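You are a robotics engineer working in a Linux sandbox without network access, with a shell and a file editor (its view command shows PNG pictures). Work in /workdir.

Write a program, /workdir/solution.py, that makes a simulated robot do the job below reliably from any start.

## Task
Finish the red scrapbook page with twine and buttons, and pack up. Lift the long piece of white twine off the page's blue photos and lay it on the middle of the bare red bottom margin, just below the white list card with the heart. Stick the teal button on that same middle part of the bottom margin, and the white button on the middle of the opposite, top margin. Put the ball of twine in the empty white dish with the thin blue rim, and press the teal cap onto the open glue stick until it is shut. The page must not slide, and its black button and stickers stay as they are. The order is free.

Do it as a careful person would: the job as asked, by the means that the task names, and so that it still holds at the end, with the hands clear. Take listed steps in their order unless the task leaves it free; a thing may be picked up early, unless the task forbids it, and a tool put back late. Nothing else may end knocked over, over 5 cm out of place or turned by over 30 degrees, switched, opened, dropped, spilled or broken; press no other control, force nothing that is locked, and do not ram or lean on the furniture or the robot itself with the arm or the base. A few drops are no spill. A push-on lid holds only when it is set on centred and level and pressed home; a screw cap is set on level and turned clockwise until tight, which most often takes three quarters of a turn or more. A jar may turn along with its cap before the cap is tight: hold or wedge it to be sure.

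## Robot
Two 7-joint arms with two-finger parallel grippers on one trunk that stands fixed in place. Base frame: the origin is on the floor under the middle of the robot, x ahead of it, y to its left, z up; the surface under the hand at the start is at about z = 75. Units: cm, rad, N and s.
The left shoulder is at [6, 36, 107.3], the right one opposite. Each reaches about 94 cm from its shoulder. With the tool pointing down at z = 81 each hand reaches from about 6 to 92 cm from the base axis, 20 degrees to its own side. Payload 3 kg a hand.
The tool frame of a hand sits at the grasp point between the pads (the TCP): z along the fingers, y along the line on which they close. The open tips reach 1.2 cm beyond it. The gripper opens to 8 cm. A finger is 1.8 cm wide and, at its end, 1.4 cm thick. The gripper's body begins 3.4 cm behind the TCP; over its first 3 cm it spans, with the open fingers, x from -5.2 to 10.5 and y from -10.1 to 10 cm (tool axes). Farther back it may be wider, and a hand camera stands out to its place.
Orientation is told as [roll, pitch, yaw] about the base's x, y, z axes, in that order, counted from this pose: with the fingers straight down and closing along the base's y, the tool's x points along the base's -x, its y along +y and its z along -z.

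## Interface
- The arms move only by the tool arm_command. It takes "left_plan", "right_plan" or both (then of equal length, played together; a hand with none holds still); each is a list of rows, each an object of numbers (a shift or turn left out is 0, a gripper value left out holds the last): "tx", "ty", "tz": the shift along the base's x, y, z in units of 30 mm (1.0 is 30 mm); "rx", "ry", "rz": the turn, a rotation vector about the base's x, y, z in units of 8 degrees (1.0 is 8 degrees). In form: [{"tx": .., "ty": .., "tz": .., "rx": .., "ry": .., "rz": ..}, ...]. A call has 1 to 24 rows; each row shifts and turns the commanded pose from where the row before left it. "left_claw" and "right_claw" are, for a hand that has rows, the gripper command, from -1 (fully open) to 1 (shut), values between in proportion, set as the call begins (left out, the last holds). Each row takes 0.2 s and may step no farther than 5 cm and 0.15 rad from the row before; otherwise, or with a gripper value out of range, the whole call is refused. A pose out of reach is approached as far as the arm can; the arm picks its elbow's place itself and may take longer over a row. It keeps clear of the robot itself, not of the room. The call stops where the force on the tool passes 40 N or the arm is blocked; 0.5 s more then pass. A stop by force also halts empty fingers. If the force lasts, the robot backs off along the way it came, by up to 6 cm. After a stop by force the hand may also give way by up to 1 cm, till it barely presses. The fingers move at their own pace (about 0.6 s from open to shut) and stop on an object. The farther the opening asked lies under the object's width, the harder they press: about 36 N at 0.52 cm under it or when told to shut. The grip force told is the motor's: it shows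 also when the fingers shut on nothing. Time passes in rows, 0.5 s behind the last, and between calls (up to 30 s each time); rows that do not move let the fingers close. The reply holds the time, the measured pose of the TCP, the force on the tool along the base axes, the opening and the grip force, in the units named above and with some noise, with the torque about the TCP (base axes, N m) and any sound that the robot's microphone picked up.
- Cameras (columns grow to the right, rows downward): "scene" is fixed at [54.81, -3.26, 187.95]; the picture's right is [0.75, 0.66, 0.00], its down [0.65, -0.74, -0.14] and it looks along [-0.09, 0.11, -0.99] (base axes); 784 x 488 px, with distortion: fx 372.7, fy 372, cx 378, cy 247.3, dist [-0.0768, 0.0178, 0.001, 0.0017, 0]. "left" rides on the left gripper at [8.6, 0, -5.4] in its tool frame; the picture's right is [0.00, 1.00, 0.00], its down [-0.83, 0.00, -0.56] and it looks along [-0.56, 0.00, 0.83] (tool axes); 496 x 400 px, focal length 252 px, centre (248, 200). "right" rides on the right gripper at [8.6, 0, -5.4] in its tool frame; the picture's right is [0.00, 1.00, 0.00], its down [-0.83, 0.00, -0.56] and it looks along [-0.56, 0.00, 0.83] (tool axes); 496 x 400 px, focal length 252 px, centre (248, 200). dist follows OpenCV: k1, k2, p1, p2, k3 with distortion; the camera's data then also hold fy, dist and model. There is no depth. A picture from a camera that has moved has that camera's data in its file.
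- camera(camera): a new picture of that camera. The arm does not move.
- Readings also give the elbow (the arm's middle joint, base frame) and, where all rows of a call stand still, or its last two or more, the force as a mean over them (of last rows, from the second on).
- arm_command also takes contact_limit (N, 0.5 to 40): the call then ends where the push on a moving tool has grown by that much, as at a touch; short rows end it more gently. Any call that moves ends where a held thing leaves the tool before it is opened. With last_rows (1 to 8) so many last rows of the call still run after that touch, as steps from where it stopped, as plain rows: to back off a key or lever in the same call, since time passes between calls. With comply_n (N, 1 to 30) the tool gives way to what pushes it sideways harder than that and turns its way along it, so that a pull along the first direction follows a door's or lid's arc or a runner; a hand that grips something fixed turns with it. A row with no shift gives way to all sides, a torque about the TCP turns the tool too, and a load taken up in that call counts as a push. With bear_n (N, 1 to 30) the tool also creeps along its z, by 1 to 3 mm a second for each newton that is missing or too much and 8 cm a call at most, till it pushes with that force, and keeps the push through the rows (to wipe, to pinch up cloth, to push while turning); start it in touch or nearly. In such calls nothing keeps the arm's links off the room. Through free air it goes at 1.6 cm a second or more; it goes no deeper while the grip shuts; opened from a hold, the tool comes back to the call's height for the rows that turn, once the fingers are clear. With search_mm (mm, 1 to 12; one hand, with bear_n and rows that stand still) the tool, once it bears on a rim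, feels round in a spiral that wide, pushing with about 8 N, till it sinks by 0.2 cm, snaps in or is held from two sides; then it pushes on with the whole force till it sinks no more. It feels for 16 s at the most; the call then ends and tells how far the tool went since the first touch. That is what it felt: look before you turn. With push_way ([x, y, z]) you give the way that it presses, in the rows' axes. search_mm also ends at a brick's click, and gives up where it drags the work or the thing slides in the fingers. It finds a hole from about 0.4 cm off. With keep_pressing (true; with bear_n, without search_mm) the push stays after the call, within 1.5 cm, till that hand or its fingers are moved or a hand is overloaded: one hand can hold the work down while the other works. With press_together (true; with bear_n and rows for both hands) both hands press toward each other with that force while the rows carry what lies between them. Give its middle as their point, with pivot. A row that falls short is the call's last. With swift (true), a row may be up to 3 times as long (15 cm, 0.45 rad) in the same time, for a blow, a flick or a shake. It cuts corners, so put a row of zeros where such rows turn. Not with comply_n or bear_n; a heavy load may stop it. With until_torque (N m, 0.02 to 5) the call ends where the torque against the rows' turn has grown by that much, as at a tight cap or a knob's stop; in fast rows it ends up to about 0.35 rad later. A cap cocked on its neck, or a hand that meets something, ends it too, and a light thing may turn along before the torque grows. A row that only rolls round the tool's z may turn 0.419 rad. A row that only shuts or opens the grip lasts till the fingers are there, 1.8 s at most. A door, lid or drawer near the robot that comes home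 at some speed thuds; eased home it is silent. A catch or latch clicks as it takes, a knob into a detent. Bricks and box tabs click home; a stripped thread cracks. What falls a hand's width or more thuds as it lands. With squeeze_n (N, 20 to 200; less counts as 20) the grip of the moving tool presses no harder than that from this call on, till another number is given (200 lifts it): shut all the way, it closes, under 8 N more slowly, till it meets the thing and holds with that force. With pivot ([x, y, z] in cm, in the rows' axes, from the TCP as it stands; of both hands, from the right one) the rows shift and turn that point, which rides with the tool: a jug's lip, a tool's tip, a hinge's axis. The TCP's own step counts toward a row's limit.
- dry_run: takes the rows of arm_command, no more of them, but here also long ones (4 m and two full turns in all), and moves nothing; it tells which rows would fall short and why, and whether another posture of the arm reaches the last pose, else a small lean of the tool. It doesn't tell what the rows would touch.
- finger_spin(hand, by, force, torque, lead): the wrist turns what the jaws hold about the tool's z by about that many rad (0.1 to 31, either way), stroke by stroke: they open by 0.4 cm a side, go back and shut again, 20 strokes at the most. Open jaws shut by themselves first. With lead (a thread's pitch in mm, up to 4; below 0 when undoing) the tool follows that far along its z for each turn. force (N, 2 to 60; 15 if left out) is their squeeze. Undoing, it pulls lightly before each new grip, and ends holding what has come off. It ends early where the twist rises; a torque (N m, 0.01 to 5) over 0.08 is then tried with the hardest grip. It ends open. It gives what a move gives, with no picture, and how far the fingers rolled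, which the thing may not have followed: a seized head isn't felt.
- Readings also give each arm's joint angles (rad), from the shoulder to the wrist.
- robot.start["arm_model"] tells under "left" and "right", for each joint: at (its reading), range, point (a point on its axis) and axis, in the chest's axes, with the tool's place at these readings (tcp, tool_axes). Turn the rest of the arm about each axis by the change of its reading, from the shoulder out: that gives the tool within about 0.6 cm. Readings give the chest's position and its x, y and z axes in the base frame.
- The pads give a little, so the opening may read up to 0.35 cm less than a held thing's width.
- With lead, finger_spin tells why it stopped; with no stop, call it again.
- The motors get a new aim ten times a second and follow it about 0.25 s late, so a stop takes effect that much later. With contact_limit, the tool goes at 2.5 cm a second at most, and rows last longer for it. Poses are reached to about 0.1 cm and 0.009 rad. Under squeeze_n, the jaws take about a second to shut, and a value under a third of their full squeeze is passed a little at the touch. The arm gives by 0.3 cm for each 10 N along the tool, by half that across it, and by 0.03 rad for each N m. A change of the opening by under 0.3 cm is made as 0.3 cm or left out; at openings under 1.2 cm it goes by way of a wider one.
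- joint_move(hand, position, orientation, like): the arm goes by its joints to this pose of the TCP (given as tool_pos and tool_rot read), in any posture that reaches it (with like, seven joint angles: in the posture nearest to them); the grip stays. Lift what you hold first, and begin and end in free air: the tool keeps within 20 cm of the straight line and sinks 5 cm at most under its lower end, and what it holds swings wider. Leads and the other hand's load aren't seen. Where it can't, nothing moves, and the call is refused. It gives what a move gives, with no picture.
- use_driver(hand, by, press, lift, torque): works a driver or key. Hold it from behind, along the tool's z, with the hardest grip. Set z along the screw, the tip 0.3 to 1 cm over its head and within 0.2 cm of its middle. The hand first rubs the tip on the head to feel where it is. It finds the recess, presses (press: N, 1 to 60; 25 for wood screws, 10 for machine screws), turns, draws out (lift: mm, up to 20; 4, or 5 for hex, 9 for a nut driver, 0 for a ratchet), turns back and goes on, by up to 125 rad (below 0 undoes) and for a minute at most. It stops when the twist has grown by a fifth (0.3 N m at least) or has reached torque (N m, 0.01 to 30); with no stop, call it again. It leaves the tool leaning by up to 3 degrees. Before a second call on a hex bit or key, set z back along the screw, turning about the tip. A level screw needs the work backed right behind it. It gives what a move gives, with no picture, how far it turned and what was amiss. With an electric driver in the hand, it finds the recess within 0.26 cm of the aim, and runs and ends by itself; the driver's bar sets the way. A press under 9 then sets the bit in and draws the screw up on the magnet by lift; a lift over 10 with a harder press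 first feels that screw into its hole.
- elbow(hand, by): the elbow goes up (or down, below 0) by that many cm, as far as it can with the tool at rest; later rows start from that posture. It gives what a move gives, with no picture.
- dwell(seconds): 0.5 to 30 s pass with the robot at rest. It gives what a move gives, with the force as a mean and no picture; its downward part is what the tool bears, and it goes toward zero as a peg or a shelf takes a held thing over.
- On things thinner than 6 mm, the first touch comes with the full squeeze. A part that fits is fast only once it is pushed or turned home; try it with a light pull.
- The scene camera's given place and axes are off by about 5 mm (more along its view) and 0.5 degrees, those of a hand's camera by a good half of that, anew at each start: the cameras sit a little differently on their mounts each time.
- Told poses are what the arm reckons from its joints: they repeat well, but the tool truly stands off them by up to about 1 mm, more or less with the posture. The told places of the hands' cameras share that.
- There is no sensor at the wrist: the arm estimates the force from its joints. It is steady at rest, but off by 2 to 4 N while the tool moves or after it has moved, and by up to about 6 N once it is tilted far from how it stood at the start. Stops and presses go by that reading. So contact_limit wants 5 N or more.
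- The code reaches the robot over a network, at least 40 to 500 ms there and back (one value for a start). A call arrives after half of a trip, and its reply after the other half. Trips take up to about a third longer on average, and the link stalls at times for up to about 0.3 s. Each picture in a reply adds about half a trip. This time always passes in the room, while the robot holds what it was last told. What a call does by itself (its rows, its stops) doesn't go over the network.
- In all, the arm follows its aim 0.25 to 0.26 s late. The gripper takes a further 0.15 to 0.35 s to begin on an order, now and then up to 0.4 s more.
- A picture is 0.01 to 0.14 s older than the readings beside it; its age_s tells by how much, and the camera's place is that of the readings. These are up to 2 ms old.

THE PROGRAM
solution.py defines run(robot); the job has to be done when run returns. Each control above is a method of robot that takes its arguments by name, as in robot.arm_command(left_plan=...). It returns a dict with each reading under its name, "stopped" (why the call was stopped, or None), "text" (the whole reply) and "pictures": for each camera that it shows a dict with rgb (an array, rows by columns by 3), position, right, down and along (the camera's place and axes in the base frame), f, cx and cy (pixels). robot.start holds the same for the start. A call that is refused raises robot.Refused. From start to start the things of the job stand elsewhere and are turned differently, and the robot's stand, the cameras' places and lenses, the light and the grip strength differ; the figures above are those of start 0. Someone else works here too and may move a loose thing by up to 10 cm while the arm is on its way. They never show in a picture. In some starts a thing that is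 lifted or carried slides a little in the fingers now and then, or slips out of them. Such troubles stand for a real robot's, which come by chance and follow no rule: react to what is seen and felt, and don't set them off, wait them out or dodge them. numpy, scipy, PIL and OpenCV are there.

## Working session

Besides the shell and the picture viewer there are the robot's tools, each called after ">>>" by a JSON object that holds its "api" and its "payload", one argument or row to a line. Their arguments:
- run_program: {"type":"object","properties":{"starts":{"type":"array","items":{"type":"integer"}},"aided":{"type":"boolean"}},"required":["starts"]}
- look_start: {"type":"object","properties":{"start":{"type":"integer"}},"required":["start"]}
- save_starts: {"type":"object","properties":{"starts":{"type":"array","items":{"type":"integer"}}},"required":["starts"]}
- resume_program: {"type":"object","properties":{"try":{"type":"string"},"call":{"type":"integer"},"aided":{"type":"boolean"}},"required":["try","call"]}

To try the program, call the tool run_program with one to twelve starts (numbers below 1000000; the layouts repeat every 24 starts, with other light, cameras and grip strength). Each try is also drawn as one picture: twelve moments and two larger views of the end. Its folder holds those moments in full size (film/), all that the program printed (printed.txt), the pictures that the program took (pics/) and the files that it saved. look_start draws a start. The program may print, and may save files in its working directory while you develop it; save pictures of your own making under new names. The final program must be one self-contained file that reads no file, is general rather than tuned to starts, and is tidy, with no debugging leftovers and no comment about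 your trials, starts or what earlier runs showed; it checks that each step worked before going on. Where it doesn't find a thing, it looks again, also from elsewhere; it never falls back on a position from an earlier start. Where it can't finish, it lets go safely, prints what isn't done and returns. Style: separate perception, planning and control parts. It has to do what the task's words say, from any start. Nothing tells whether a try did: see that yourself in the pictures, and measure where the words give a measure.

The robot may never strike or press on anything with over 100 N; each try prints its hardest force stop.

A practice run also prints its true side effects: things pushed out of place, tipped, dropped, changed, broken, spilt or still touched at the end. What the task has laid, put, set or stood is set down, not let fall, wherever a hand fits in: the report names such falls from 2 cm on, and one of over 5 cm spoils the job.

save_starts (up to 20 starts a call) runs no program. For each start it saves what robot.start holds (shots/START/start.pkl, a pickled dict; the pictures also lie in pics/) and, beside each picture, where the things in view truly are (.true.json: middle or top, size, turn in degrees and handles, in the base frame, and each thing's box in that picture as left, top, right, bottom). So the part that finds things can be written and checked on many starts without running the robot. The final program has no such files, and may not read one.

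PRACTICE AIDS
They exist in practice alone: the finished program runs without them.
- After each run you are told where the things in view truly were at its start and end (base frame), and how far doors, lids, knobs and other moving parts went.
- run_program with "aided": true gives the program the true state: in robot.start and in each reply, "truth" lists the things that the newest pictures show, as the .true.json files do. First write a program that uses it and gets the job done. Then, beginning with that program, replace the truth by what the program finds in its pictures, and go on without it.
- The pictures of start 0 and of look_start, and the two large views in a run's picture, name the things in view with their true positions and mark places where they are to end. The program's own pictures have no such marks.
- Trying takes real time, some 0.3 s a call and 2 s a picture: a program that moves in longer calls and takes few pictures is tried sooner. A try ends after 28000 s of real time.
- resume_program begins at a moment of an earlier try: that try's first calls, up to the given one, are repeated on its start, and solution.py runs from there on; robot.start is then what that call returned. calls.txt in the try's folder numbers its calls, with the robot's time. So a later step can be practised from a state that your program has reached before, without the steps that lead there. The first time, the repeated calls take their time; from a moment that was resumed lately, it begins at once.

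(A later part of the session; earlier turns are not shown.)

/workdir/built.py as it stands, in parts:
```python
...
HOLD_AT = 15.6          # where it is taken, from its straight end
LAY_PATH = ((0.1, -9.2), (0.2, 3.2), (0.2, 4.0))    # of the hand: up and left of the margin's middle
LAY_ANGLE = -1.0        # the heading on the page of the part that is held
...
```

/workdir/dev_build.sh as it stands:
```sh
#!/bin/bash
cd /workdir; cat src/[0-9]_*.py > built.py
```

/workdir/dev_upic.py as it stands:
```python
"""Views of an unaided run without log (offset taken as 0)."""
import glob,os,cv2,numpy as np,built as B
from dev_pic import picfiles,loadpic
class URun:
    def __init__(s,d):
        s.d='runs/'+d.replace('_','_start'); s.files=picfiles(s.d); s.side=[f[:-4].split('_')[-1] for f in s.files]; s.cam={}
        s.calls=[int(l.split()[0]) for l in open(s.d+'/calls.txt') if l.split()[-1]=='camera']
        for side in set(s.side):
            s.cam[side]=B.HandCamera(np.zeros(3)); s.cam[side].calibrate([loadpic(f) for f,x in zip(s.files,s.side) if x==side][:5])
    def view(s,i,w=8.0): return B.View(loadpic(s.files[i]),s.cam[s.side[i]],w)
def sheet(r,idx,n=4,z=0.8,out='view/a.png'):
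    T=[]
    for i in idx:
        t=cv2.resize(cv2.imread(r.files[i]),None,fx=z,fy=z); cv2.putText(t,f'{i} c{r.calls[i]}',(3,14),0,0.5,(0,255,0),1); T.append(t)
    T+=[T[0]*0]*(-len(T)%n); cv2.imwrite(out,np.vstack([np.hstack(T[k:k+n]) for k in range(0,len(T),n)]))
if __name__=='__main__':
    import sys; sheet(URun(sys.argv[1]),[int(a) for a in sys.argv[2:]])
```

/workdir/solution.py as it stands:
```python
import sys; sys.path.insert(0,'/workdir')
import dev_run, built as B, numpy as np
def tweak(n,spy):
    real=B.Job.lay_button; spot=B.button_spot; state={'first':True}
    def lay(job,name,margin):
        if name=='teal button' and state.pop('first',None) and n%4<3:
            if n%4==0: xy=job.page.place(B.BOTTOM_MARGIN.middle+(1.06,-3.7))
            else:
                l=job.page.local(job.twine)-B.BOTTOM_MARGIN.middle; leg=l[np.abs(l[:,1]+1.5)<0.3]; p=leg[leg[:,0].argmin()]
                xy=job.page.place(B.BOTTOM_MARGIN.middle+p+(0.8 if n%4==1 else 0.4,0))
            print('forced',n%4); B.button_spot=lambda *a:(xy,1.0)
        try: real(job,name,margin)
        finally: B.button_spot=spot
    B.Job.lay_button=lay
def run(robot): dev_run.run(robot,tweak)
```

>>> {"api": "run_program", "payload": {
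  "starts": [128,132,145,131,133,140,144,146],
  "aided": true
}}

```text
start 128: the program ran to its end; ended at 380 s after 180 calls; force stops 0; side effects: none; picture: runs/034_start128/film.png
truly, at the start (base frame, cm): long piece of twine middle [72.8, -3.1, 75.5]; page bottom margin top [61.8, 5.4, 75.0], turned -95.0 degrees; self-adhesive button middle [50.1, -3.8, 75.3], turned -58.0 degrees; page top margin top [87.5, -0.4, 75.0], turned -95.0 degrees; self-adhesive button middle [44.5, 3.6, 75.3], turned 65.0 degrees; ball of twine middle [35.5, 17.2, 78.3], turned -139.0 degrees; bead dish middle [40.0, 48.7, 76.2], turned 134.0 degrees; glue stick middle [42.0, -18.3, 79.1], turned -30.0 degrees; glue stick cap middle [47.0, -24.0, 76.7], turned -90.0 degrees; self-adhesive button middle [72.0, -28.5, 75.3], turned -90.0 degrees; self-adhesive button middle [72.5, -33.5, 75.3], turned -65.0 degrees; film strip paper middle [64.3, 33.9, 75.0], its own corners [[61.6, 34.8, 75.0], [62.7, 31.6, 75.0], [67.0, 33.1, 75.0], [66.0, 36.3, 75.0]], 100% lying open; black paper offcut middle [61.6, 38.6, 75.0], its own corners [[57.5, 39.2, 75.0], [60.8, 35.1, 75.0], [65.4, 37.5, 75.0], [62.6, 42.7, 75.0]], 100% lying open; paper camera middle [64.3, 36.2, 75.2], its own corners [[62.5, 38.4, 75.2], [61.4, 35.8, 75.2], [66.1, 33.9, 75.2], [67.2, 36.5, 75.3]], 100% lying open; paper label middle [61.9, 40.8, 75.2], its own corners [[61.9, 42.2, 75.2], [61.4, 39.5, 75.2], [61.9, 39.3, 75.2], [62.4, 42.1, 75.2]], 100% lying open; seat ticket middle [64.2, 41.1, 75.2], its own corners [[63.0, 43.3, 75.2], [63.6, 38.6, 75.2], [65.2, 38.9, 75.2], [65.1, 43.6, 75.2]], 100% lying open
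truly, at the end (base frame, cm): long piece of twine middle [61.3, 7.0, 75.1]; page bottom margin top [61.8, 5.5, 75.0], turned -95.0 degrees; self-adhesive button middle [86.7, -2.4, 75.3], turned 109.0 degrees; page top margin top [87.5, -0.3, 75.0], turned -95.0 degrees; self-adhesive button middle [61.6, 3.7, 75.3], turned 103.0 degrees; ball of twine middle [40.0, 48.7, 79.1], turned -85.0 degrees; bead dish middle [40.0, 48.7, 76.2], turned 134.0 degrees; glue stick middle [42.0, -18.3, 79.1], turned -30.0 degrees; glue stick cap middle [42.0, -18.3, 83.0], turned -65.0 degrees; paper label middle [61.9, 40.8, 75.2], its own corners [[61.9, 42.2, 75.2], [61.4, 39.5, 75.2], [61.9, 39.3, 75.2], [62.4, 42.1, 75.2]], 100% lying open; card strip middle [63.0, -56.5, 75.0], turned -93.0 degrees; black paper offcut middle [61.6, 38.6, 75.0], its own corners [[57.5, 39.2, 75.0], [60.8, 35.1, 75.0], [65.4, 37.5, 75.0], [62.6, 42.7, 75.0]], 100% lying open; starry paper card middle [63.8, 42.6, 75.1], its own corners [[61.7, 46.1, 75.1], [61.3, 38.6, 75.1], [66.0, 39.1, 75.2], [66.2, 46.6, 75.2]], 100% lying open; white tape roll middle [64.5, 41.8, 75.7], turned -90.0 degrees; seat ticket middle [64.2, 41.1, 75.2], its own corners [[63.0, 43.3, 75.2], [63.6, 38.6, 75.2], [65.2, 38.9, 75.2], [65.1, 43.6, 75.2]], 100% lying open; paper ticket middle [64.5, 41.9, 75.2], its own corners [[62.6, 42.7, 75.2], [64.6, 39.7, 75.2], [66.4, 41.0, 75.3], [64.4, 44.0, 75.2]], 100% lying open
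truly, parts that move: punch lever turns from -14 (shut) to 0 (open) degrees: -14 at the start, -14 to -14 on the way, -14 at the end; punch ram slides from -1 (shut) to 14 (open) mm: 12.2 at the start, 12.2 to 12.2 on the way, 12.2 at the end
forced 1
All done.

start 132: the program ran to its end; ended at 536 s after 245 calls; force stops 0; side effects: none; picture: runs/034_start132/film.png
truly, at the start (base frame, cm): long piece of twine middle [67.8, 1.9, 75.5]; page bottom margin top [56.8, 10.4, 75.0], turned -95.0 degrees; self-adhesive button middle [45.9, 8.5, 75.3], turned -11.0 degrees; page top margin top [82.5, 4.6, 75.0], turned -95.0 degrees; self-adhesive button middle [28.4, 13.2, 75.3], turned -144.0 degrees; ball of twine middle [36.6, 11.9, 78.3], turned -156.0 degrees; bead dish middle [37.6, 47.1, 76.2], turned -10.0 degrees; glue stick middle [35.7, -14.9, 79.1], turned -102.0 degrees; self-adhesive button middle [67.0, -23.5, 75.3], turned -90.0 degrees; glue stick cap middle [42.0, -19.0, 76.7], turned -90.0 degrees; ticket booth sticker middle [68.3, -3.1, 75.6], turned -90.0 degrees; self-adhesive button middle [67.5, -28.5, 75.3], turned -65.0 degrees; self-adhesive button middle [62.1, 12.5, 75.4], turned -70.0 degrees; scrapbook page middle [69.6, 8.0, 75.2], turned -95.0 degrees; short piece of twine middle [64.1, 13.7, 75.3]; film strip paper middle [59.3, 38.9, 75.0], its own corners [[56.6, 39.8, 75.0], [57.7, 36.6, 75.0], [62.0, 38.1, 75.0], [61.0, 41.3, 75.0]], 100% lying open
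truly, at the end (base frame, cm): long piece of twine middle [56.2, 11.1, 75.2]; page bottom margin top [56.8, 10.5, 75.0], turned -95.0 degrees; self-adhesive button middle [82.6, 4.5, 75.3], turned 158.0 degrees; page top margin top [82.5, 4.6, 75.0], turned -95.0 degrees; self-adhesive button middle [57.9, 8.5, 75.3], turned 150.0 degrees; ball of twine middle [37.9, 47.3, 79.1], turned -87.0 degrees; bead dish middle [37.6, 47.1, 76.2], turned -10.0 degrees; glue stick middle [35.7, -14.8, 79.1], turned -102.0 degrees; paper word strip middle [56.0, 46.4, 75.1], its own corners [[55.8, 47.8, 75.1], [55.7, 45.0, 75.1], [56.2, 44.9, 75.1], [56.3, 47.8, 75.1]], 100% lying open; paper label middle [56.9, 45.8, 75.2], its own corners [[56.9, 47.2, 75.2], [56.4, 44.5, 75.2], [56.9, 44.3, 75.2], [57.4, 47.1, 75.2]], 100% lying open; black paper offcut middle [56.6, 43.6, 75.0], its own corners [[52.5, 44.2, 75.0], [55.8, 40.1, 75.0], [60.4, 42.5, 75.0], [57.6, 47.7, 75.0]], 100% lying open; small paper flag middle [57.4, 44.3, 75.2], its own corners [[57.0, 44.0, 75.2], [57.0, 43.9, 75.2], [57.8, 43.6, 75.2], [57.7, 45.7, 75.2]], 100% lying open; card strip middle [58.0, -51.5, 75.0], turned -93.0 degrees; white tape roll middle [59.5, 46.8, 75.7], turned -90.0 degrees; starry paper card middle [58.8, 47.6, 75.1], its own corners [[56.7, 51.1, 75.1], [56.3, 43.6, 75.1], [61.0, 44.1, 75.2], [61.2, 51.6, 75.2]], 100% lying open; seat ticket middle [59.2, 46.1, 75.2], its own corners [[58.0, 48.3, 75.2], [58.6, 43.6, 75.2], [60.2, 43.9, 75.2], [60.1, 48.6, 75.2]], 100% lying open
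truly, parts that move: press crank turns from 0 (shut) to 360 (open) degrees: 0 at the start, 0 to 0 on the way, 0 at the end
To put the ball in the dish: the left hand was stopped in row 9 (left hand): the held thing left the tool; the commanded pose is now the measured one.
In getting clear: the ball slipped out of the fingers.
All done.

start 145: the program ran to its end; ended at 435 s after 202 calls; force stops 0; side effects: none; picture: runs/034_start145/film.png
truly, at the start (base frame, cm): long piece of twine middle [72.8, -18.1, 75.5]; page bottom margin top [61.8, -9.6, 75.0], turned -95.0 degrees; self-adhesive button middle [51.8, -29.2, 75.3], turned -123.0 degrees; page top margin top [87.5, -15.4, 75.0], turned -95.0 degrees; self-adhesive button middle [40.5, -1.6, 75.3], turned 165.0 degrees; ball of twine middle [47.7, 20.2, 78.3], turned 153.0 degrees; bead dish middle [44.1, 42.9, 76.2], turned 176.0 degrees; glue stick middle [38.2, -34.8, 79.1], turned -122.0 degrees; glue stick cap middle [47.0, -39.0, 76.7], turned -90.0 degrees; film strip paper middle [64.3, 18.9, 75.0], its own corners [[61.6, 19.8, 75.0], [62.7, 16.6, 75.0], [67.0, 18.1, 75.0], [66.0, 21.3, 75.0]], 100% lying open; paper camera middle [64.3, 21.2, 75.2], its own corners [[62.5, 23.4, 75.2], [61.4, 20.8, 75.2], [66.1, 18.9, 75.2], [67.2, 21.5, 75.3]], 100% lying open; black paper offcut middle [61.6, 23.6, 75.0], its own corners [[57.5, 24.2, 75.0], [60.8, 20.1, 75.0], [65.4, 22.5, 75.0], [62.6, 27.7, 75.0]], 100% lying open; paper clock face middle [64.5, 21.6, 75.1], its own corners [[63.1, 22.9, 75.1], [63.1, 20.1, 75.1], [66.0, 20.2, 75.2], [66.0, 23.1, 75.2]], 100% lying open; self-adhesive button middle [67.1, -7.5, 75.4], turned -70.0 degrees; paper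 label middle [61.9, 25.8, 75.2], its own corners [[61.9, 27.2, 75.2], [61.4, 24.5, 75.2], [61.9, 24.3, 75.2], [62.4, 27.1, 75.2]], 100% lying open; short piece of twine middle [69.1, -6.3, 75.3]
truly, at the end (base frame, cm): long piece of twine middle [61.1, -8.3, 75.1]; page bottom margin top [61.7, -9.7, 75.0], turned -95.0 degrees; self-adhesive button middle [87.4, -15.7, 75.3], turned 67.0 degrees; page top margin top [87.5, -15.6, 75.0], turned -95.0 degrees; self-adhesive button middle [61.1, -11.5, 75.3], turned -160.0 degrees; ball of twine middle [44.1, 42.9, 79.1], turned -176.0 degrees; bead dish middle [44.1, 42.9, 76.2], turned 176.0 degrees; glue stick middle [38.3, -34.8, 79.1], turned -122.0 degrees; glue stick cap middle [38.3, -34.8, 83.0], turned -99.0 degrees; blank photo paper middle [63.0, 56.5, 75.0], turned -84.0 degrees; desk cleaner bottle trigger middle [70.9, 74.0, 93.0], turned to -0.0 degrees (shut 0.0, open 20.0); sponge middle [59.5, 72.5, 76.4]
truly, parts that move: desk cleaner bottle trigger turns from 0 (shut) to 20 (open) degrees: -0 at the start, -0 to -0 on the way, -0 at the end
forced 1
To stick on the white button: the fingers shut to 0.0 cm, not on the white button.
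All done.

start 131: the program ran to its end; ended at 436 s after 201 calls; force stops 0; side effects: none; picture: runs/034_start131/film.png
truly, at the start (base frame, cm): long piece of twine middle [67.8, -13.0, 75.5]; page bottom margin top [56.8, -4.5, 75.0], turned -95.0 degrees; self-adhesive button middle [38.7, -18.2, 75.3], turned 179.0 degrees; page top margin top [82.5, -10.4, 75.0], turned -95.0 degrees; self-adhesive button middle [33.8, 1.2, 75.3], turned 126.0 degrees; ball of twine middle [42.6, 6.4, 78.3], turned 63.0 degrees; bead dish middle [32.6, 34.8, 76.2], turned -15.0 degrees; glue stick middle [34.4, -28.7, 79.1], turned -63.0 degrees; glue stick cap middle [42.0, -34.0, 76.7], turned -90.0 degrees; film strip paper middle [59.3, 24.0, 75.0], its own corners [[56.6, 24.8, 75.0], [57.7, 21.6, 75.0], [62.0, 23.1, 75.0], [61.0, 26.4, 75.0]], 100% lying open; brown tape roll middle [68.7, 18.6, 75.3], turned -90.0 degrees; paper camera middle [59.3, 26.2, 75.2], its own corners [[57.5, 28.4, 75.2], [56.4, 25.8, 75.2], [61.1, 24.0, 75.2], [62.2, 26.5, 75.3]], 100% lying open; paper film frame middle [63.2, 25.6, 75.3], its own corners [[61.7, 26.2, 75.2], [62.1, 24.4, 75.2], [64.6, 25.1, 75.3], [64.2, 26.9, 75.3]], 100% lying open; self-adhesive button middle [67.0, -38.5, 75.3], turned -90.0 degrees; paper pennant middle [59.6, 26.7, 75.2], its own corners [[58.3, 26.7, 75.2], [58.3, 26.5, 75.2], [61.3, 25.5, 75.3], [60.4, 28.1, 75.2]], 100% lying open; paper clock face middle [59.5, 26.6, 75.1], its own corners [[58.1, 28.0, 75.1], [58.1, 25.1, 75.1], [61.0, 25.2, 75.2], [61.0, 28.1, 75.2]], 100% lying open
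truly, at the end (base frame, cm): long piece of twine middle [56.6, -3.8, 75.1]; page bottom margin top [56.8, -4.6, 75.0], turned -95.0 degrees; self-adhesive button middle [82.5, -10.5, 75.3], turned -26.0 degrees; page top margin top [82.6, -10.4, 75.0], turned -95.0 degrees; self-adhesive button middle [57.2, -5.1, 75.3], turned 150.0 degrees; ball of twine middle [32.7, 34.9, 79.1], turned 100.0 degrees; bead dish middle [32.6, 34.8, 76.2], turned -15.0 degrees; glue stick middle [34.4, -28.7, 79.1], turned -63.0 degrees; glue stick cap middle [34.4, -28.7, 83.0], turned -79.0 degrees; blank photo paper middle [58.0, 61.5, 75.0], turned -84.0 degrees; card strip middle [58.0, -66.5, 75.0], turned -93.0 degrees; paper label middle [56.9, 30.8, 75.2], its own corners [[56.9, 32.2, 75.2], [56.4, 29.5, 75.2], [56.9, 29.3, 75.2], [57.4, 32.1, 75.2]], 100% lying open; starry paper card middle [58.8, 32.6, 75.1], its own corners [[56.7, 36.1, 75.1], [56.2, 28.6, 75.1], [61.0, 29.1, 75.2], [61.2, 36.6, 75.2]], 100% lying open; white tape roll middle [59.4, 31.8, 75.7], turned -90.0 degrees; paper ticket middle [59.5, 31.9, 75.2], its own corners [[57.6, 32.7, 75.2], [59.5, 29.7, 75.2], [61.4, 31.0, 75.3], [59.4, 34.0, 75.2]], 100% lying open; seat ticket middle [59.2, 31.1, 75.2], its own corners [[58.0, 33.3, 75.2], [58.5, 28.6, 75.2], [60.2, 28.9, 75.2], [60.1, 33.6, 75.2]], 100% lying open
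forced 0
To stick on the teal button: the right hand was stopped in row 7 (right hand): the held thing left the tool; the commanded pose is now the measured one.
All done.

start 133: the program ran to its end; ended at 393 s after 190 calls; force stops 0; side effects: none; picture: runs/034_start133/film.png
truly, at the start (base frame, cm): long piece of twine middle [72.8, -8.1, 75.5]; page bottom margin top [61.8, 0.4, 75.0], turned -95.0 degrees; self-adhesive button middle [46.4, -18.7, 75.3], turned 102.0 degrees; page top margin top [87.5, -5.4, 75.0], turned -95.0 degrees; self-adhesive button middle [44.5, 7.9, 75.3], turned 36.0 degrees; ball of twine middle [38.3, -5.4, 78.3], turned -149.0 degrees; bead dish middle [39.6, 41.3, 76.2], turned 151.0 degrees; glue stick middle [35.5, -24.1, 79.1], turned -147.0 degrees; glue stick cap middle [47.0, -29.0, 76.7], turned -90.0 degrees; brown tape roll middle [73.7, 23.6, 75.3], turned -90.0 degrees; film strip paper middle [64.3, 28.9, 75.0], its own corners [[61.6, 29.8, 75.0], [62.7, 26.6, 75.0], [67.0, 28.1, 75.0], [66.0, 31.3, 75.0]], 100% lying open; paper film frame middle [68.2, 30.6, 75.3], its own corners [[66.7, 31.1, 75.2], [67.1, 29.4, 75.2], [69.6, 30.1, 75.3], [69.2, 31.9, 75.3]], 100% lying open; paper camera middle [64.3, 31.2, 75.2], its own corners [[62.5, 33.4, 75.2], [61.4, 30.8, 75.2], [66.1, 28.9, 75.2], [67.2, 31.5, 75.3]], 100% lying open; paper pennant middle [64.6, 31.7, 75.2], its own corners [[63.3, 31.7, 75.2], [63.3, 31.5, 75.2], [66.4, 30.5, 75.3], [65.4, 33.1, 75.2]], 100% lying open; paper clock face middle [64.5, 31.6, 75.1], its own corners [[63.1, 32.9, 75.1], [63.1, 30.1, 75.1], [66.0, 30.2, 75.2], [66.0, 33.1, 75.2]], 100% lying open; round paper tag middle [67.7, 32.9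, 75.3], its own corners [[65.8, 34.8, 75.2], [65.7, 30.8, 75.3], [69.7, 31.0, 75.4], [69.7, 35.1, 75.3]], 100% lying open
truly, at the end (base frame, cm): long piece of twine middle [61.8, 1.5, 75.1]; page bottom margin top [61.8, 0.4, 75.0], turned -95.0 degrees; self-adhesive button middle [87.4, -5.6, 75.3], turned -77.0 degrees; page top margin top [87.5, -5.4, 75.0], turned -95.0 degrees; self-adhesive button middle [62.7, -1.5, 75.3], turned -21.0 degrees; ball of twine middle [39.6, 41.4, 79.1], turned -93.0 degrees; bead dish middle [39.6, 41.3, 76.2], turned 151.0 degrees; glue stick middle [35.5, -24.1, 79.1], turned -147.0 degrees; glue stick cap middle [35.5, -24.1, 83.0], turned -79.0 degrees; card strip middle [63.0, -61.5, 75.0], turned -93.0 degrees; paper label middle [61.9, 35.8, 75.2], its own corners [[61.9, 37.2, 75.2], [61.4, 34.5, 75.2], [61.9, 34.3, 75.2], [62.4, 37.1, 75.2]], 100% lying open; starry paper card middle [63.8, 37.6, 75.1], its own corners [[61.7, 41.1, 75.1], [61.3, 33.6, 75.1], [66.0, 34.1, 75.2], [66.2, 41.6, 75.2]], 100% lying open; black paper offcut middle [61.6, 33.6, 75.0], its own corners [[57.5, 34.2, 75.0], [60.8, 30.1, 75.0], [65.4, 32.5, 75.0], [62.6, 37.7, 75.0]], 100% lying open; white tape roll middle [64.5, 36.8, 75.7], turned -90.0 degrees; paper ticket middle [64.5, 36.9, 75.2], its own corners [[62.6, 37.7, 75.2], [64.5, 34.7, 75.2], [66.4, 36.0, 75.3], [64.4, 39.0, 75.2]], 100% lying open; seat ticket middle [64.2, 36.1, 75.2], its own corners [[63.0, 38.3, 75.2], [63.6, 33.6, 75.2], [65.2, 33.9, 75.2], [65.1, 38.6, 75.2]], 100% lying open
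All done.

start 140: the program ran to its end; ended at 500 s after 208 calls; force stops 0; side effects: none; picture: runs/034_start140/film.png
truly, at the start (base frame, cm): long piece of twine middle [67.8, -8.1, 75.5]; page bottom margin top [56.8, 0.4, 75.0], turned -95.0 degrees; self-adhesive button middle [38.0, -2.6, 75.3], turned -36.0 degrees; page top margin top [82.5, -5.4, 75.0], turned -95.0 degrees; self-adhesive button middle [28.5, 5.5, 75.3], turned 173.0 degrees; ball of twine middle [27.9, 20.2, 78.3], turned -99.0 degrees; bead dish middle [44.1, 28.7, 76.2], turned -49.0 degrees; glue stick middle [31.1, -25.3, 79.1], turned 23.0 degrees; glue stick cap middle [42.0, -29.0, 76.7], turned -90.0 degrees; film strip paper middle [59.3, 28.9, 75.0], its own corners [[56.6, 29.8, 75.0], [57.7, 26.6, 75.0], [62.0, 28.1, 75.0], [61.0, 31.3, 75.0]], 100% lying open; paper camera middle [59.3, 31.2, 75.2], its own corners [[57.5, 33.4, 75.2], [56.4, 30.8, 75.2], [61.1, 28.9, 75.2], [62.2, 31.5, 75.3]], 100% lying open; paper clock face middle [59.5, 31.6, 75.1], its own corners [[58.1, 32.9, 75.1], [58.1, 30.1, 75.1], [61.0, 30.2, 75.2], [61.0, 33.1, 75.2]], 100% lying open; paper pennant middle [59.6, 31.7, 75.2], its own corners [[58.3, 31.7, 75.2], [58.3, 31.5, 75.2], [61.4, 30.5, 75.3], [60.4, 33.1, 75.2]], 100% lying open; black paper offcut middle [56.6, 33.6, 75.0], its own corners [[52.5, 34.2, 75.0], [55.8, 30.1, 75.0], [60.4, 32.5, 75.0], [57.6, 37.7, 75.0]], 100% lying open; paper film frame middle [63.2, 30.6, 75.3], its own corners [[61.7, 31.1, 75.2], [62.1, 29.4, 75.2], [64.6, 30.1, 75.3], [64.2, 31.9, 75.3]], 100% lying open; small paper flag middle [57.4, 34.3, 75.2], its own corners [[57.0, 34.0, 75.2], [57.0, 33.9, 75.2], [57.8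, 33.6, 75.2], [57.7, 35.7, 75.2]], 100% lying open
truly, at the end (base frame, cm): long piece of twine middle [57.3, 2.2, 75.1]; page bottom margin top [56.9, 0.5, 75.0], turned -95.0 degrees; self-adhesive button middle [82.6, -5.5, 75.3], turned 119.0 degrees; page top margin top [82.6, -5.3, 75.0], turned -95.0 degrees; self-adhesive button middle [57.4, -0.1, 75.3], turned 145.0 degrees; ball of twine middle [44.2, 28.7, 79.1], turned -75.0 degrees; bead dish middle [44.1, 28.7, 76.2], turned -49.0 degrees; glue stick middle [31.1, -25.3, 79.1], turned 22.0 degrees; glue stick cap middle [31.1, -25.3, 83.0], turned -78.0 degrees; card strip middle [58.0, -61.5, 75.0], turned -93.0 degrees; paper label middle [56.9, 35.8, 75.2], its own corners [[56.9, 37.2, 75.2], [56.4, 34.5, 75.2], [56.9, 34.3, 75.2], [57.4, 37.1, 75.2]], 100% lying open; starry paper card middle [58.8, 37.6, 75.1], its own corners [[56.7, 41.1, 75.1], [56.3, 33.6, 75.1], [61.0, 34.1, 75.2], [61.2, 41.6, 75.2]], 100% lying open; white tape roll middle [59.5, 36.8, 75.7], turned -90.0 degrees; black paper offcut middle [56.6, 33.6, 75.0], its own corners [[52.5, 34.2, 75.0], [55.8, 30.1, 75.0], [60.4, 32.5, 75.0], [57.6, 37.7, 75.0]], 100% lying open; small paper flag middle [57.4, 34.3, 75.2], its own corners [[57.0, 34.0, 75.2], [57.0, 33.9, 75.2], [57.8, 33.6, 75.2], [57.7, 35.7, 75.2]], 100% lying open; paper ticket middle [59.5, 36.9, 75.2], its own corners [[57.6, 37.7, 75.2], [59.5, 34.7, 75.2], [61.4, 36.0, 75.3], [59.4, 39.0, 75.2]], 100% lying open
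truly, parts that move: punch lever turns from -14 (shut) to 0 (open) degrees: -14 at the start, -14 to -14 on the way, -14 at the end; punch ram slides from -1 (shut) to 14 (open) mm: 12.2 at the start, 12.2 to 12.2 on the way, 12.2 at the end
forced 0
To stick on the teal button: the teal button does not lie flat.
All done.

start 144: the program ran to its end; ended at 370 s after 173 calls; force stops 0; side effects: none; picture: runs/034_start144/film.png
truly, at the start (base frame, cm): long piece of twine middle [67.8, -3.1, 75.5]; page bottom margin top [56.8, 5.4, 75.0], turned -95.0 degrees; self-adhesive button middle [47.9, -3.6, 75.3], turned -9.0 degrees; page top margin top [82.5, -0.4, 75.0], turned -95.0 degrees; self-adhesive button middle [40.6, 12.3, 75.3], turned 81.0 degrees; ball of twine middle [43.7, 24.4, 78.3], turned 23.0 degrees; bead dish middle [40.9, 46.6, 76.2], turned -70.0 degrees; glue stick middle [37.7, -15.9, 79.1], turned -59.0 degrees; film strip paper middle [59.3, 33.9, 75.0], its own corners [[56.6, 34.8, 75.0], [57.7, 31.6, 75.0], [62.0, 33.1, 75.0], [61.0, 36.3, 75.0]], 100% lying open; black paper offcut middle [56.6, 38.6, 75.0], its own corners [[52.5, 39.2, 75.0], [55.8, 35.1, 75.0], [60.4, 37.5, 75.0], [57.6, 42.7, 75.0]], 100% lying open; paper camera middle [59.3, 36.2, 75.2], its own corners [[57.5, 38.4, 75.2], [56.4, 35.8, 75.2], [61.1, 33.9, 75.2], [62.2, 36.5, 75.3]], 100% lying open; paper clock face middle [59.5, 36.6, 75.1], its own corners [[58.1, 37.9, 75.1], [58.1, 35.1, 75.1], [61.0, 35.2, 75.2], [61.0, 38.1, 75.2]], 100% lying open; paper pennant middle [59.6, 36.7, 75.2], its own corners [[58.3, 36.7, 75.2], [58.3, 36.5, 75.2], [61.4, 35.5, 75.3], [60.4, 38.1, 75.2]], 100% lying open; paper label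 middle [56.9, 40.8, 75.2], its own corners [[56.9, 42.2, 75.2], [56.4, 39.5, 75.2], [56.9, 39.3, 75.2], [57.4, 42.1, 75.2]], 100% lying open; paper word strip middle [56.0, 41.4, 75.1], its own corners [[55.8, 42.8, 75.1], [55.7, 40.0, 75.1], [56.2, 39.9, 75.1], [56.3, 42.8, 75.1]], 100% lying open; white tape roll middle [59.5, 41.8, 75.7], turned -90.0 degrees
truly, at the end (base frame, cm): long piece of twine middle [55.7, 6.6, 75.1]; page bottom margin top [56.9, 5.5, 75.0], turned -95.0 degrees; self-adhesive button middle [82.4, -0.7, 75.3], turned 158.0 degrees; page top margin top [82.6, -0.3, 75.0], turned -95.0 degrees; self-adhesive button middle [55.4, 4.3, 75.3], turned 18.0 degrees; ball of twine middle [41.0, 46.6, 79.1], turned 57.0 degrees; bead dish middle [40.9, 46.6, 76.2], turned -70.0 degrees; glue stick middle [37.8, -15.9, 79.1], turned -59.0 degrees; paper word strip middle [56.0, 41.4, 75.1], its own corners [[55.8, 42.8, 75.1], [55.7, 40.0, 75.1], [56.2, 39.9, 75.1], [56.3, 42.8, 75.1]], 100% lying open; paper label middle [56.9, 40.8, 75.2], its own corners [[56.9, 42.2, 75.2], [56.4, 39.5, 75.2], [56.9, 39.3, 75.2], [57.4, 42.1, 75.2]], 100% lying open; card strip middle [58.0, -56.5, 75.0], turned -93.0 degrees; black paper offcut middle [56.6, 38.6, 75.0], its own corners [[52.5, 39.2, 75.0], [55.8, 35.1, 75.0], [60.4, 37.5, 75.0], [57.6, 42.7, 75.0]], 100% lying open; starry paper card middle [58.8, 42.6, 75.1], its own corners [[56.7, 46.1, 75.1], [56.3, 38.6, 75.1], [61.0, 39.1, 75.2], [61.2, 46.6, 75.2]], 100% lying open; white tape roll middle [59.5, 41.8, 75.7], turned -90.0 degrees; paper ticket middle [59.5, 41.9, 75.2], its own corners [[57.6, 42.7, 75.2], [59.6, 39.7, 75.2], [61.4, 41.0, 75.3], [59.4, 44.0, 75.2]], 100% lying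 open; seat ticket middle [59.2, 41.1, 75.2], its own corners [[58.0, 43.3, 75.2], [58.6, 38.6, 75.2], [60.2, 38.9, 75.2], [60.1, 43.6, 75.2]], 100% lying open
forced 2
All done.

start 146: the program ran to its end; ended at 412 s after 188 calls; force stops 0; side effects: none; picture: runs/034_start146/film.png
truly, at the start (base frame, cm): long piece of twine middle [67.8, -3.1, 75.5]; page bottom margin top [56.8, 5.4, 75.0], turned -95.0 degrees; self-adhesive button middle [44.4, -1.7, 75.3], turned 169.0 degrees; page top margin top [82.5, -0.4, 75.0], turned -95.0 degrees; self-adhesive button middle [30.7, 19.9, 75.3], turned -40.0 degrees; ball of twine middle [27.7, 33.1, 78.3], turned 144.0 degrees; bead dish middle [42.3, 24.2, 76.2], turned -158.0 degrees; glue stick middle [30.8, -16.6, 79.1], turned -4.0 degrees; film strip paper middle [59.3, 33.9, 75.0], its own corners [[56.6, 34.8, 75.0], [57.7, 31.6, 75.0], [62.0, 33.1, 75.0], [61.0, 36.3, 75.0]], 100% lying open; paper camera middle [59.3, 36.2, 75.2], its own corners [[57.5, 38.4, 75.2], [56.4, 35.8, 75.2], [61.1, 33.9, 75.2], [62.2, 36.5, 75.3]], 100% lying open; black paper offcut middle [56.6, 38.6, 75.0], its own corners [[52.5, 39.2, 75.0], [55.8, 35.1, 75.0], [60.4, 37.5, 75.0], [57.6, 42.7, 75.0]], 100% lying open; paper clock face middle [59.5, 36.6, 75.1], its own corners [[58.1, 37.9, 75.1], [58.1, 35.1, 75.1], [61.0, 35.2, 75.2], [61.0, 38.1, 75.2]], 100% lying open; glue stick cap middle [42.0, -24.0, 76.7], turned -90.0 degrees; paper pennant middle [59.6, 36.7, 75.2], its own corners [[58.3, 36.7, 75.2], [58.3, 36.5, 75.2], [61.4, 35.5, 75.3], [60.4, 38.1, 75.2]], 100% lying open; paper label middle [56.9, 40.8, 75.2], its own corners [[56.9, 42.2, 75.2], [56.4, 39.5, 75.2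], [56.9, 39.3, 75.2], [57.4, 42.1, 75.2]], 100% lying open; paper film frame middle [63.2, 35.6, 75.3], its own corners [[61.7, 36.1, 75.2], [62.1, 34.4, 75.2], [64.6, 35.1, 75.3], [64.2, 36.9, 75.3]], 100% lying open
truly, at the end (base frame, cm): long piece of twine middle [56.2, 5.8, 75.1]; page bottom margin top [56.9, 5.5, 75.0], turned -95.0 degrees; self-adhesive button middle [82.5, -0.6, 75.3], turned -28.0 degrees; page top margin top [82.6, -0.4, 75.0], turned -95.0 degrees; self-adhesive button middle [56.0, 3.6, 75.3], turned -107.0 degrees; ball of twine middle [42.5, 24.1, 79.1], turned 134.0 degrees; bead dish middle [42.3, 24.2, 76.2], turned -158.0 degrees; paper word strip middle [56.0, 41.4, 75.1], its own corners [[55.8, 42.8, 75.1], [55.7, 40.0, 75.1], [56.2, 39.9, 75.1], [56.3, 42.8, 75.1]], 100% lying open; paper label middle [56.9, 40.8, 75.2], its own corners [[56.9, 42.2, 75.2], [56.4, 39.5, 75.2], [56.9, 39.3, 75.2], [57.4, 42.1, 75.2]], 100% lying open; card strip middle [58.0, -56.5, 75.0], turned -93.0 degrees; black paper offcut middle [56.6, 38.6, 75.0], its own corners [[52.5, 39.2, 75.0], [55.8, 35.1, 75.0], [60.4, 37.5, 75.0], [57.6, 42.7, 75.0]], 100% lying open; starry paper card middle [58.8, 42.6, 75.1], its own corners [[56.7, 46.1, 75.1], [56.3, 38.6, 75.1], [61.0, 39.1, 75.2], [61.2, 46.6, 75.2]], 100% lying open; small paper flag middle [57.4, 39.3, 75.2], its own corners [[57.0, 39.0, 75.2], [57.0, 38.9, 75.2], [57.8, 38.6, 75.2], [57.7, 40.7, 75.2]], 100% lying open; white tape roll middle [59.5, 41.8, 75.7], turned -90.0 degrees; paper ticket middle [59.5, 41.9, 75.2], its own corners [[57.6, 42.7, 75.2], [59.6, 39.7, 75.2], [61.4, 41.0, 75.3], [59.4, 44.0, 75.2]], 100% lying open; seat ticket middle [59.2, 41.1, 75.2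], its own corners [[58.0, 43.3, 75.2], [58.6, 38.6, 75.2], [60.2, 38.9, 75.2], [60.1, 43.6, 75.2]], 100% lying open
forced 2
All done.
```

```bash
cd /workdir && ./dev_build.sh && cp built.py solution.py && cp built.py ckpt_035.py && wc solution.py && ls runs | tail -20 && cat dev_teal.py | head -60
```

```text
 1752  9478 82424 solution.py
027_start146
027_start147
027_start148
027_start149
027_start150
027_start151
028_start150
029_start150
030_start150
031_start142
032_start138
033_start132
034_start128
034_start131
034_start132
034_start133
034_start140
034_start144
034_start145
034_start146
"""Crops of the teal button in the last picture that shows it close by."""
import sys
from dev_upic import *
T=[]
for name in sys.argv[1:]:
    r=URun(name)
    for i in range(len(r.files)-1,10,-1):
        v=r.view(i,4.0)
        if v.tcp[2]>84: continue
        s=B.find('teal button',v,v.tcp[:2],3.0,B.PAGE_TOP)
        if s: break
    else: print(name,'none'); continue
    ch=B.Chart(v,s[0].xy,(3.3,4.2),75.3,31,B.heading(np.radians([-5,85])))
    im=np.clip(ch.colour[...,::-1]*190,0,255).astype(np.uint8).copy(); cv2.putText(im,name,(3,14),0,0.5,(0,255,0),1); T.append(im)
n=6; T+=[T[0]*0]*(-len(T)%n); cv2.imwrite('view/a.png',np.vstack([np.hstack(T[k:k+n]) for k in range(0,len(T),n)]))
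```

```bash
cd /workdir && grep -h "twine_is_tidy" runs/034_start*/log.txt | head -30; cat dev_charts.py | head -40
```

```text
   twine_is_tidy True share 0.95 mid [-0.53  1.06]
   twine_is_tidy True share 0.80 mid [-0.33  0.5 ]
   twine_is_tidy True share 0.81 mid [-0.75  0.65]
   twine_is_tidy True share 0.91 mid [-0.11  1.03]
   twine_is_tidy True share 0.74 mid [0.04 1.01]
   twine_is_tidy True share 0.90 mid [-1.01  0.99]
   twine_is_tidy True share 0.92 mid [-0.79  0.74]
   twine_is_tidy True share 0.94 mid [-0.56  0.6 ]
import sys,pickle,cv2,numpy as np,built as B
# dev_charts.py run_start:i,j,k ...   (indices of margin charts)
def charts(d): return [c for c in pickle.load(open('runs/'+d.replace('_','_start')+'/charts.pkl','rb'))]
def draw(c,label,z=0.8):
    _,mid,axes,mc,img,line,call=c; im=img[...,::-1].copy()
    cell=lambda xy:((np.asarray(xy)-mid)@axes.T*20+mc)
    h=B.BOTTOM_MARGIN.half*20; cv2.rectangle(im,tuple(np.int32(mc-h)[::-1]),tuple(np.int32(mc+h)[::-1]),(0,255,255),1)
    if line is not None:
        for p in cell(line)[::3]: cv2.circle(im,tuple(np.int32(p[::-1])),1,(0,255,0),-1)
    im=cv2.resize(im[::-1,::-1],None,fx=z,fy=z,interpolation=cv2.INTER_AREA); cv2.putText(im,label+' c%d'%call,(3,14),0,0.45,(0,255,0),1); return im
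if __name__=='__main__':
    ims=[]; cols=4
    for a in sys.argv[1:]:
        d,ix=a.split(':')
        try: cs=[c for c in charts(d) if c[0]=='chart' and c[4].shape[:2]==(361,521)]
        except FileNotFoundError: print(d,'none'); continue
        print(d,len(cs),open('runs/'+d.replace('_','_start')+'/log.txt').readline().strip())
        for i in (range(len(cs)) if ix=='all' else map(int,ix.split(','))): ims.append(draw(cs[i],a.split(':')[0]+':%d'%i))
    cols=min(cols,len(ims))
    while len(ims)%cols: ims.append(ims[0]*0)
    cv2.imwrite('view/a.png',np.vstack([np.hstack(ims[i:i+cols]) for i in range(0,len(ims),cols)]))
```

```bash
cd /workdir && python dev_charts.py 034_128:-1 034_131:-1 034_132:-1 034_133:-1 034_140:-1 034_144:-1 034_145:-1 034_146:-1
```

```text
034_128 3 offset l -0.041 0.000 -0.027
034_131 3 offset l -0.015 -0.040 -0.009
034_132 3 offset l -0.020 0.030 0.010
034_133 3 offset l 0.010 0.010 -0.010
034_140 3 offset l -0.060 0.000 0.020
034_144 3 offset l -0.050 0.021 -0.030
034_145 3 offset l -0.010 0.010 -0.020
034_146 3 offset l -0.045 -0.007 0.031
```

View /workdir/view/a.png

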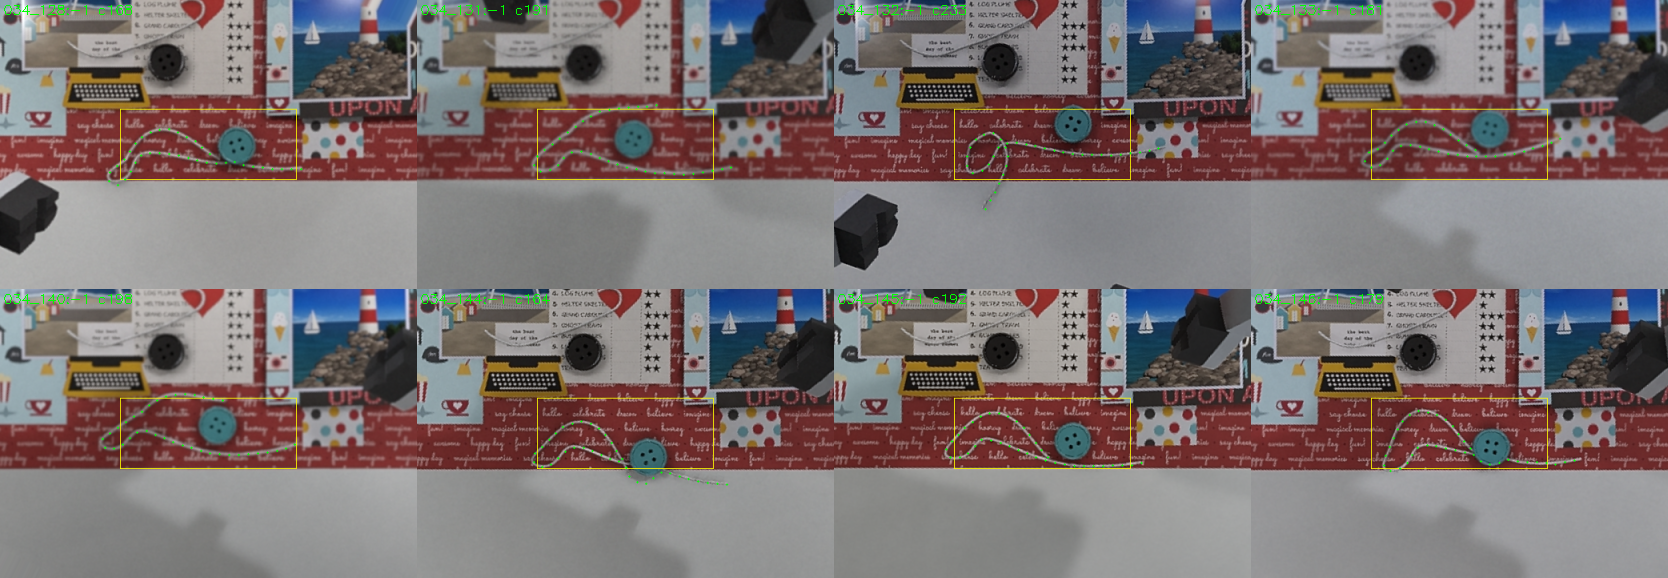

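```bash
cd /workdir && grep -n "LAY_PATH" src/*.py && sed -i 's/((0.1, -9.2), (0.2, 3.2), (0.2, 4.0))/((0.3, -9.2), (0.4, 3.2), (0.4, 4.0))/' src/*.py && grep -n "LAY_PATH" src/*.py && ./dev_build.sh && cp built.py solution.py && cp built.py ckpt_035.py && python dev_mock.py 0.05 0 3 2>&1 | tail -5
```

```text
src/3_plan.py:273:LAY_PATH = ((0.1, -9.2), (0.2, 3.2), (0.2, 4.0))    # of the hand: up and left of the margin's middle
src/3_plan.py:308:    first, low, last = page.place(BOTTOM_MARGIN.middle + np.multiply(LAY_PATH, (1, curl)))
src/3_plan.py:273:LAY_PATH = ((0.3, -9.2), (0.4, 3.2), (0.4, 4.0))    # of the hand: up and left of the margin's middle
src/3_plan.py:308:    first, low, last = page.place(BOTTOM_MARGIN.middle + np.multiply(LAY_PATH, (1, curl)))
All done.
start 0 calls 183 time 400
All done.
start 3 calls 182 time 401
```

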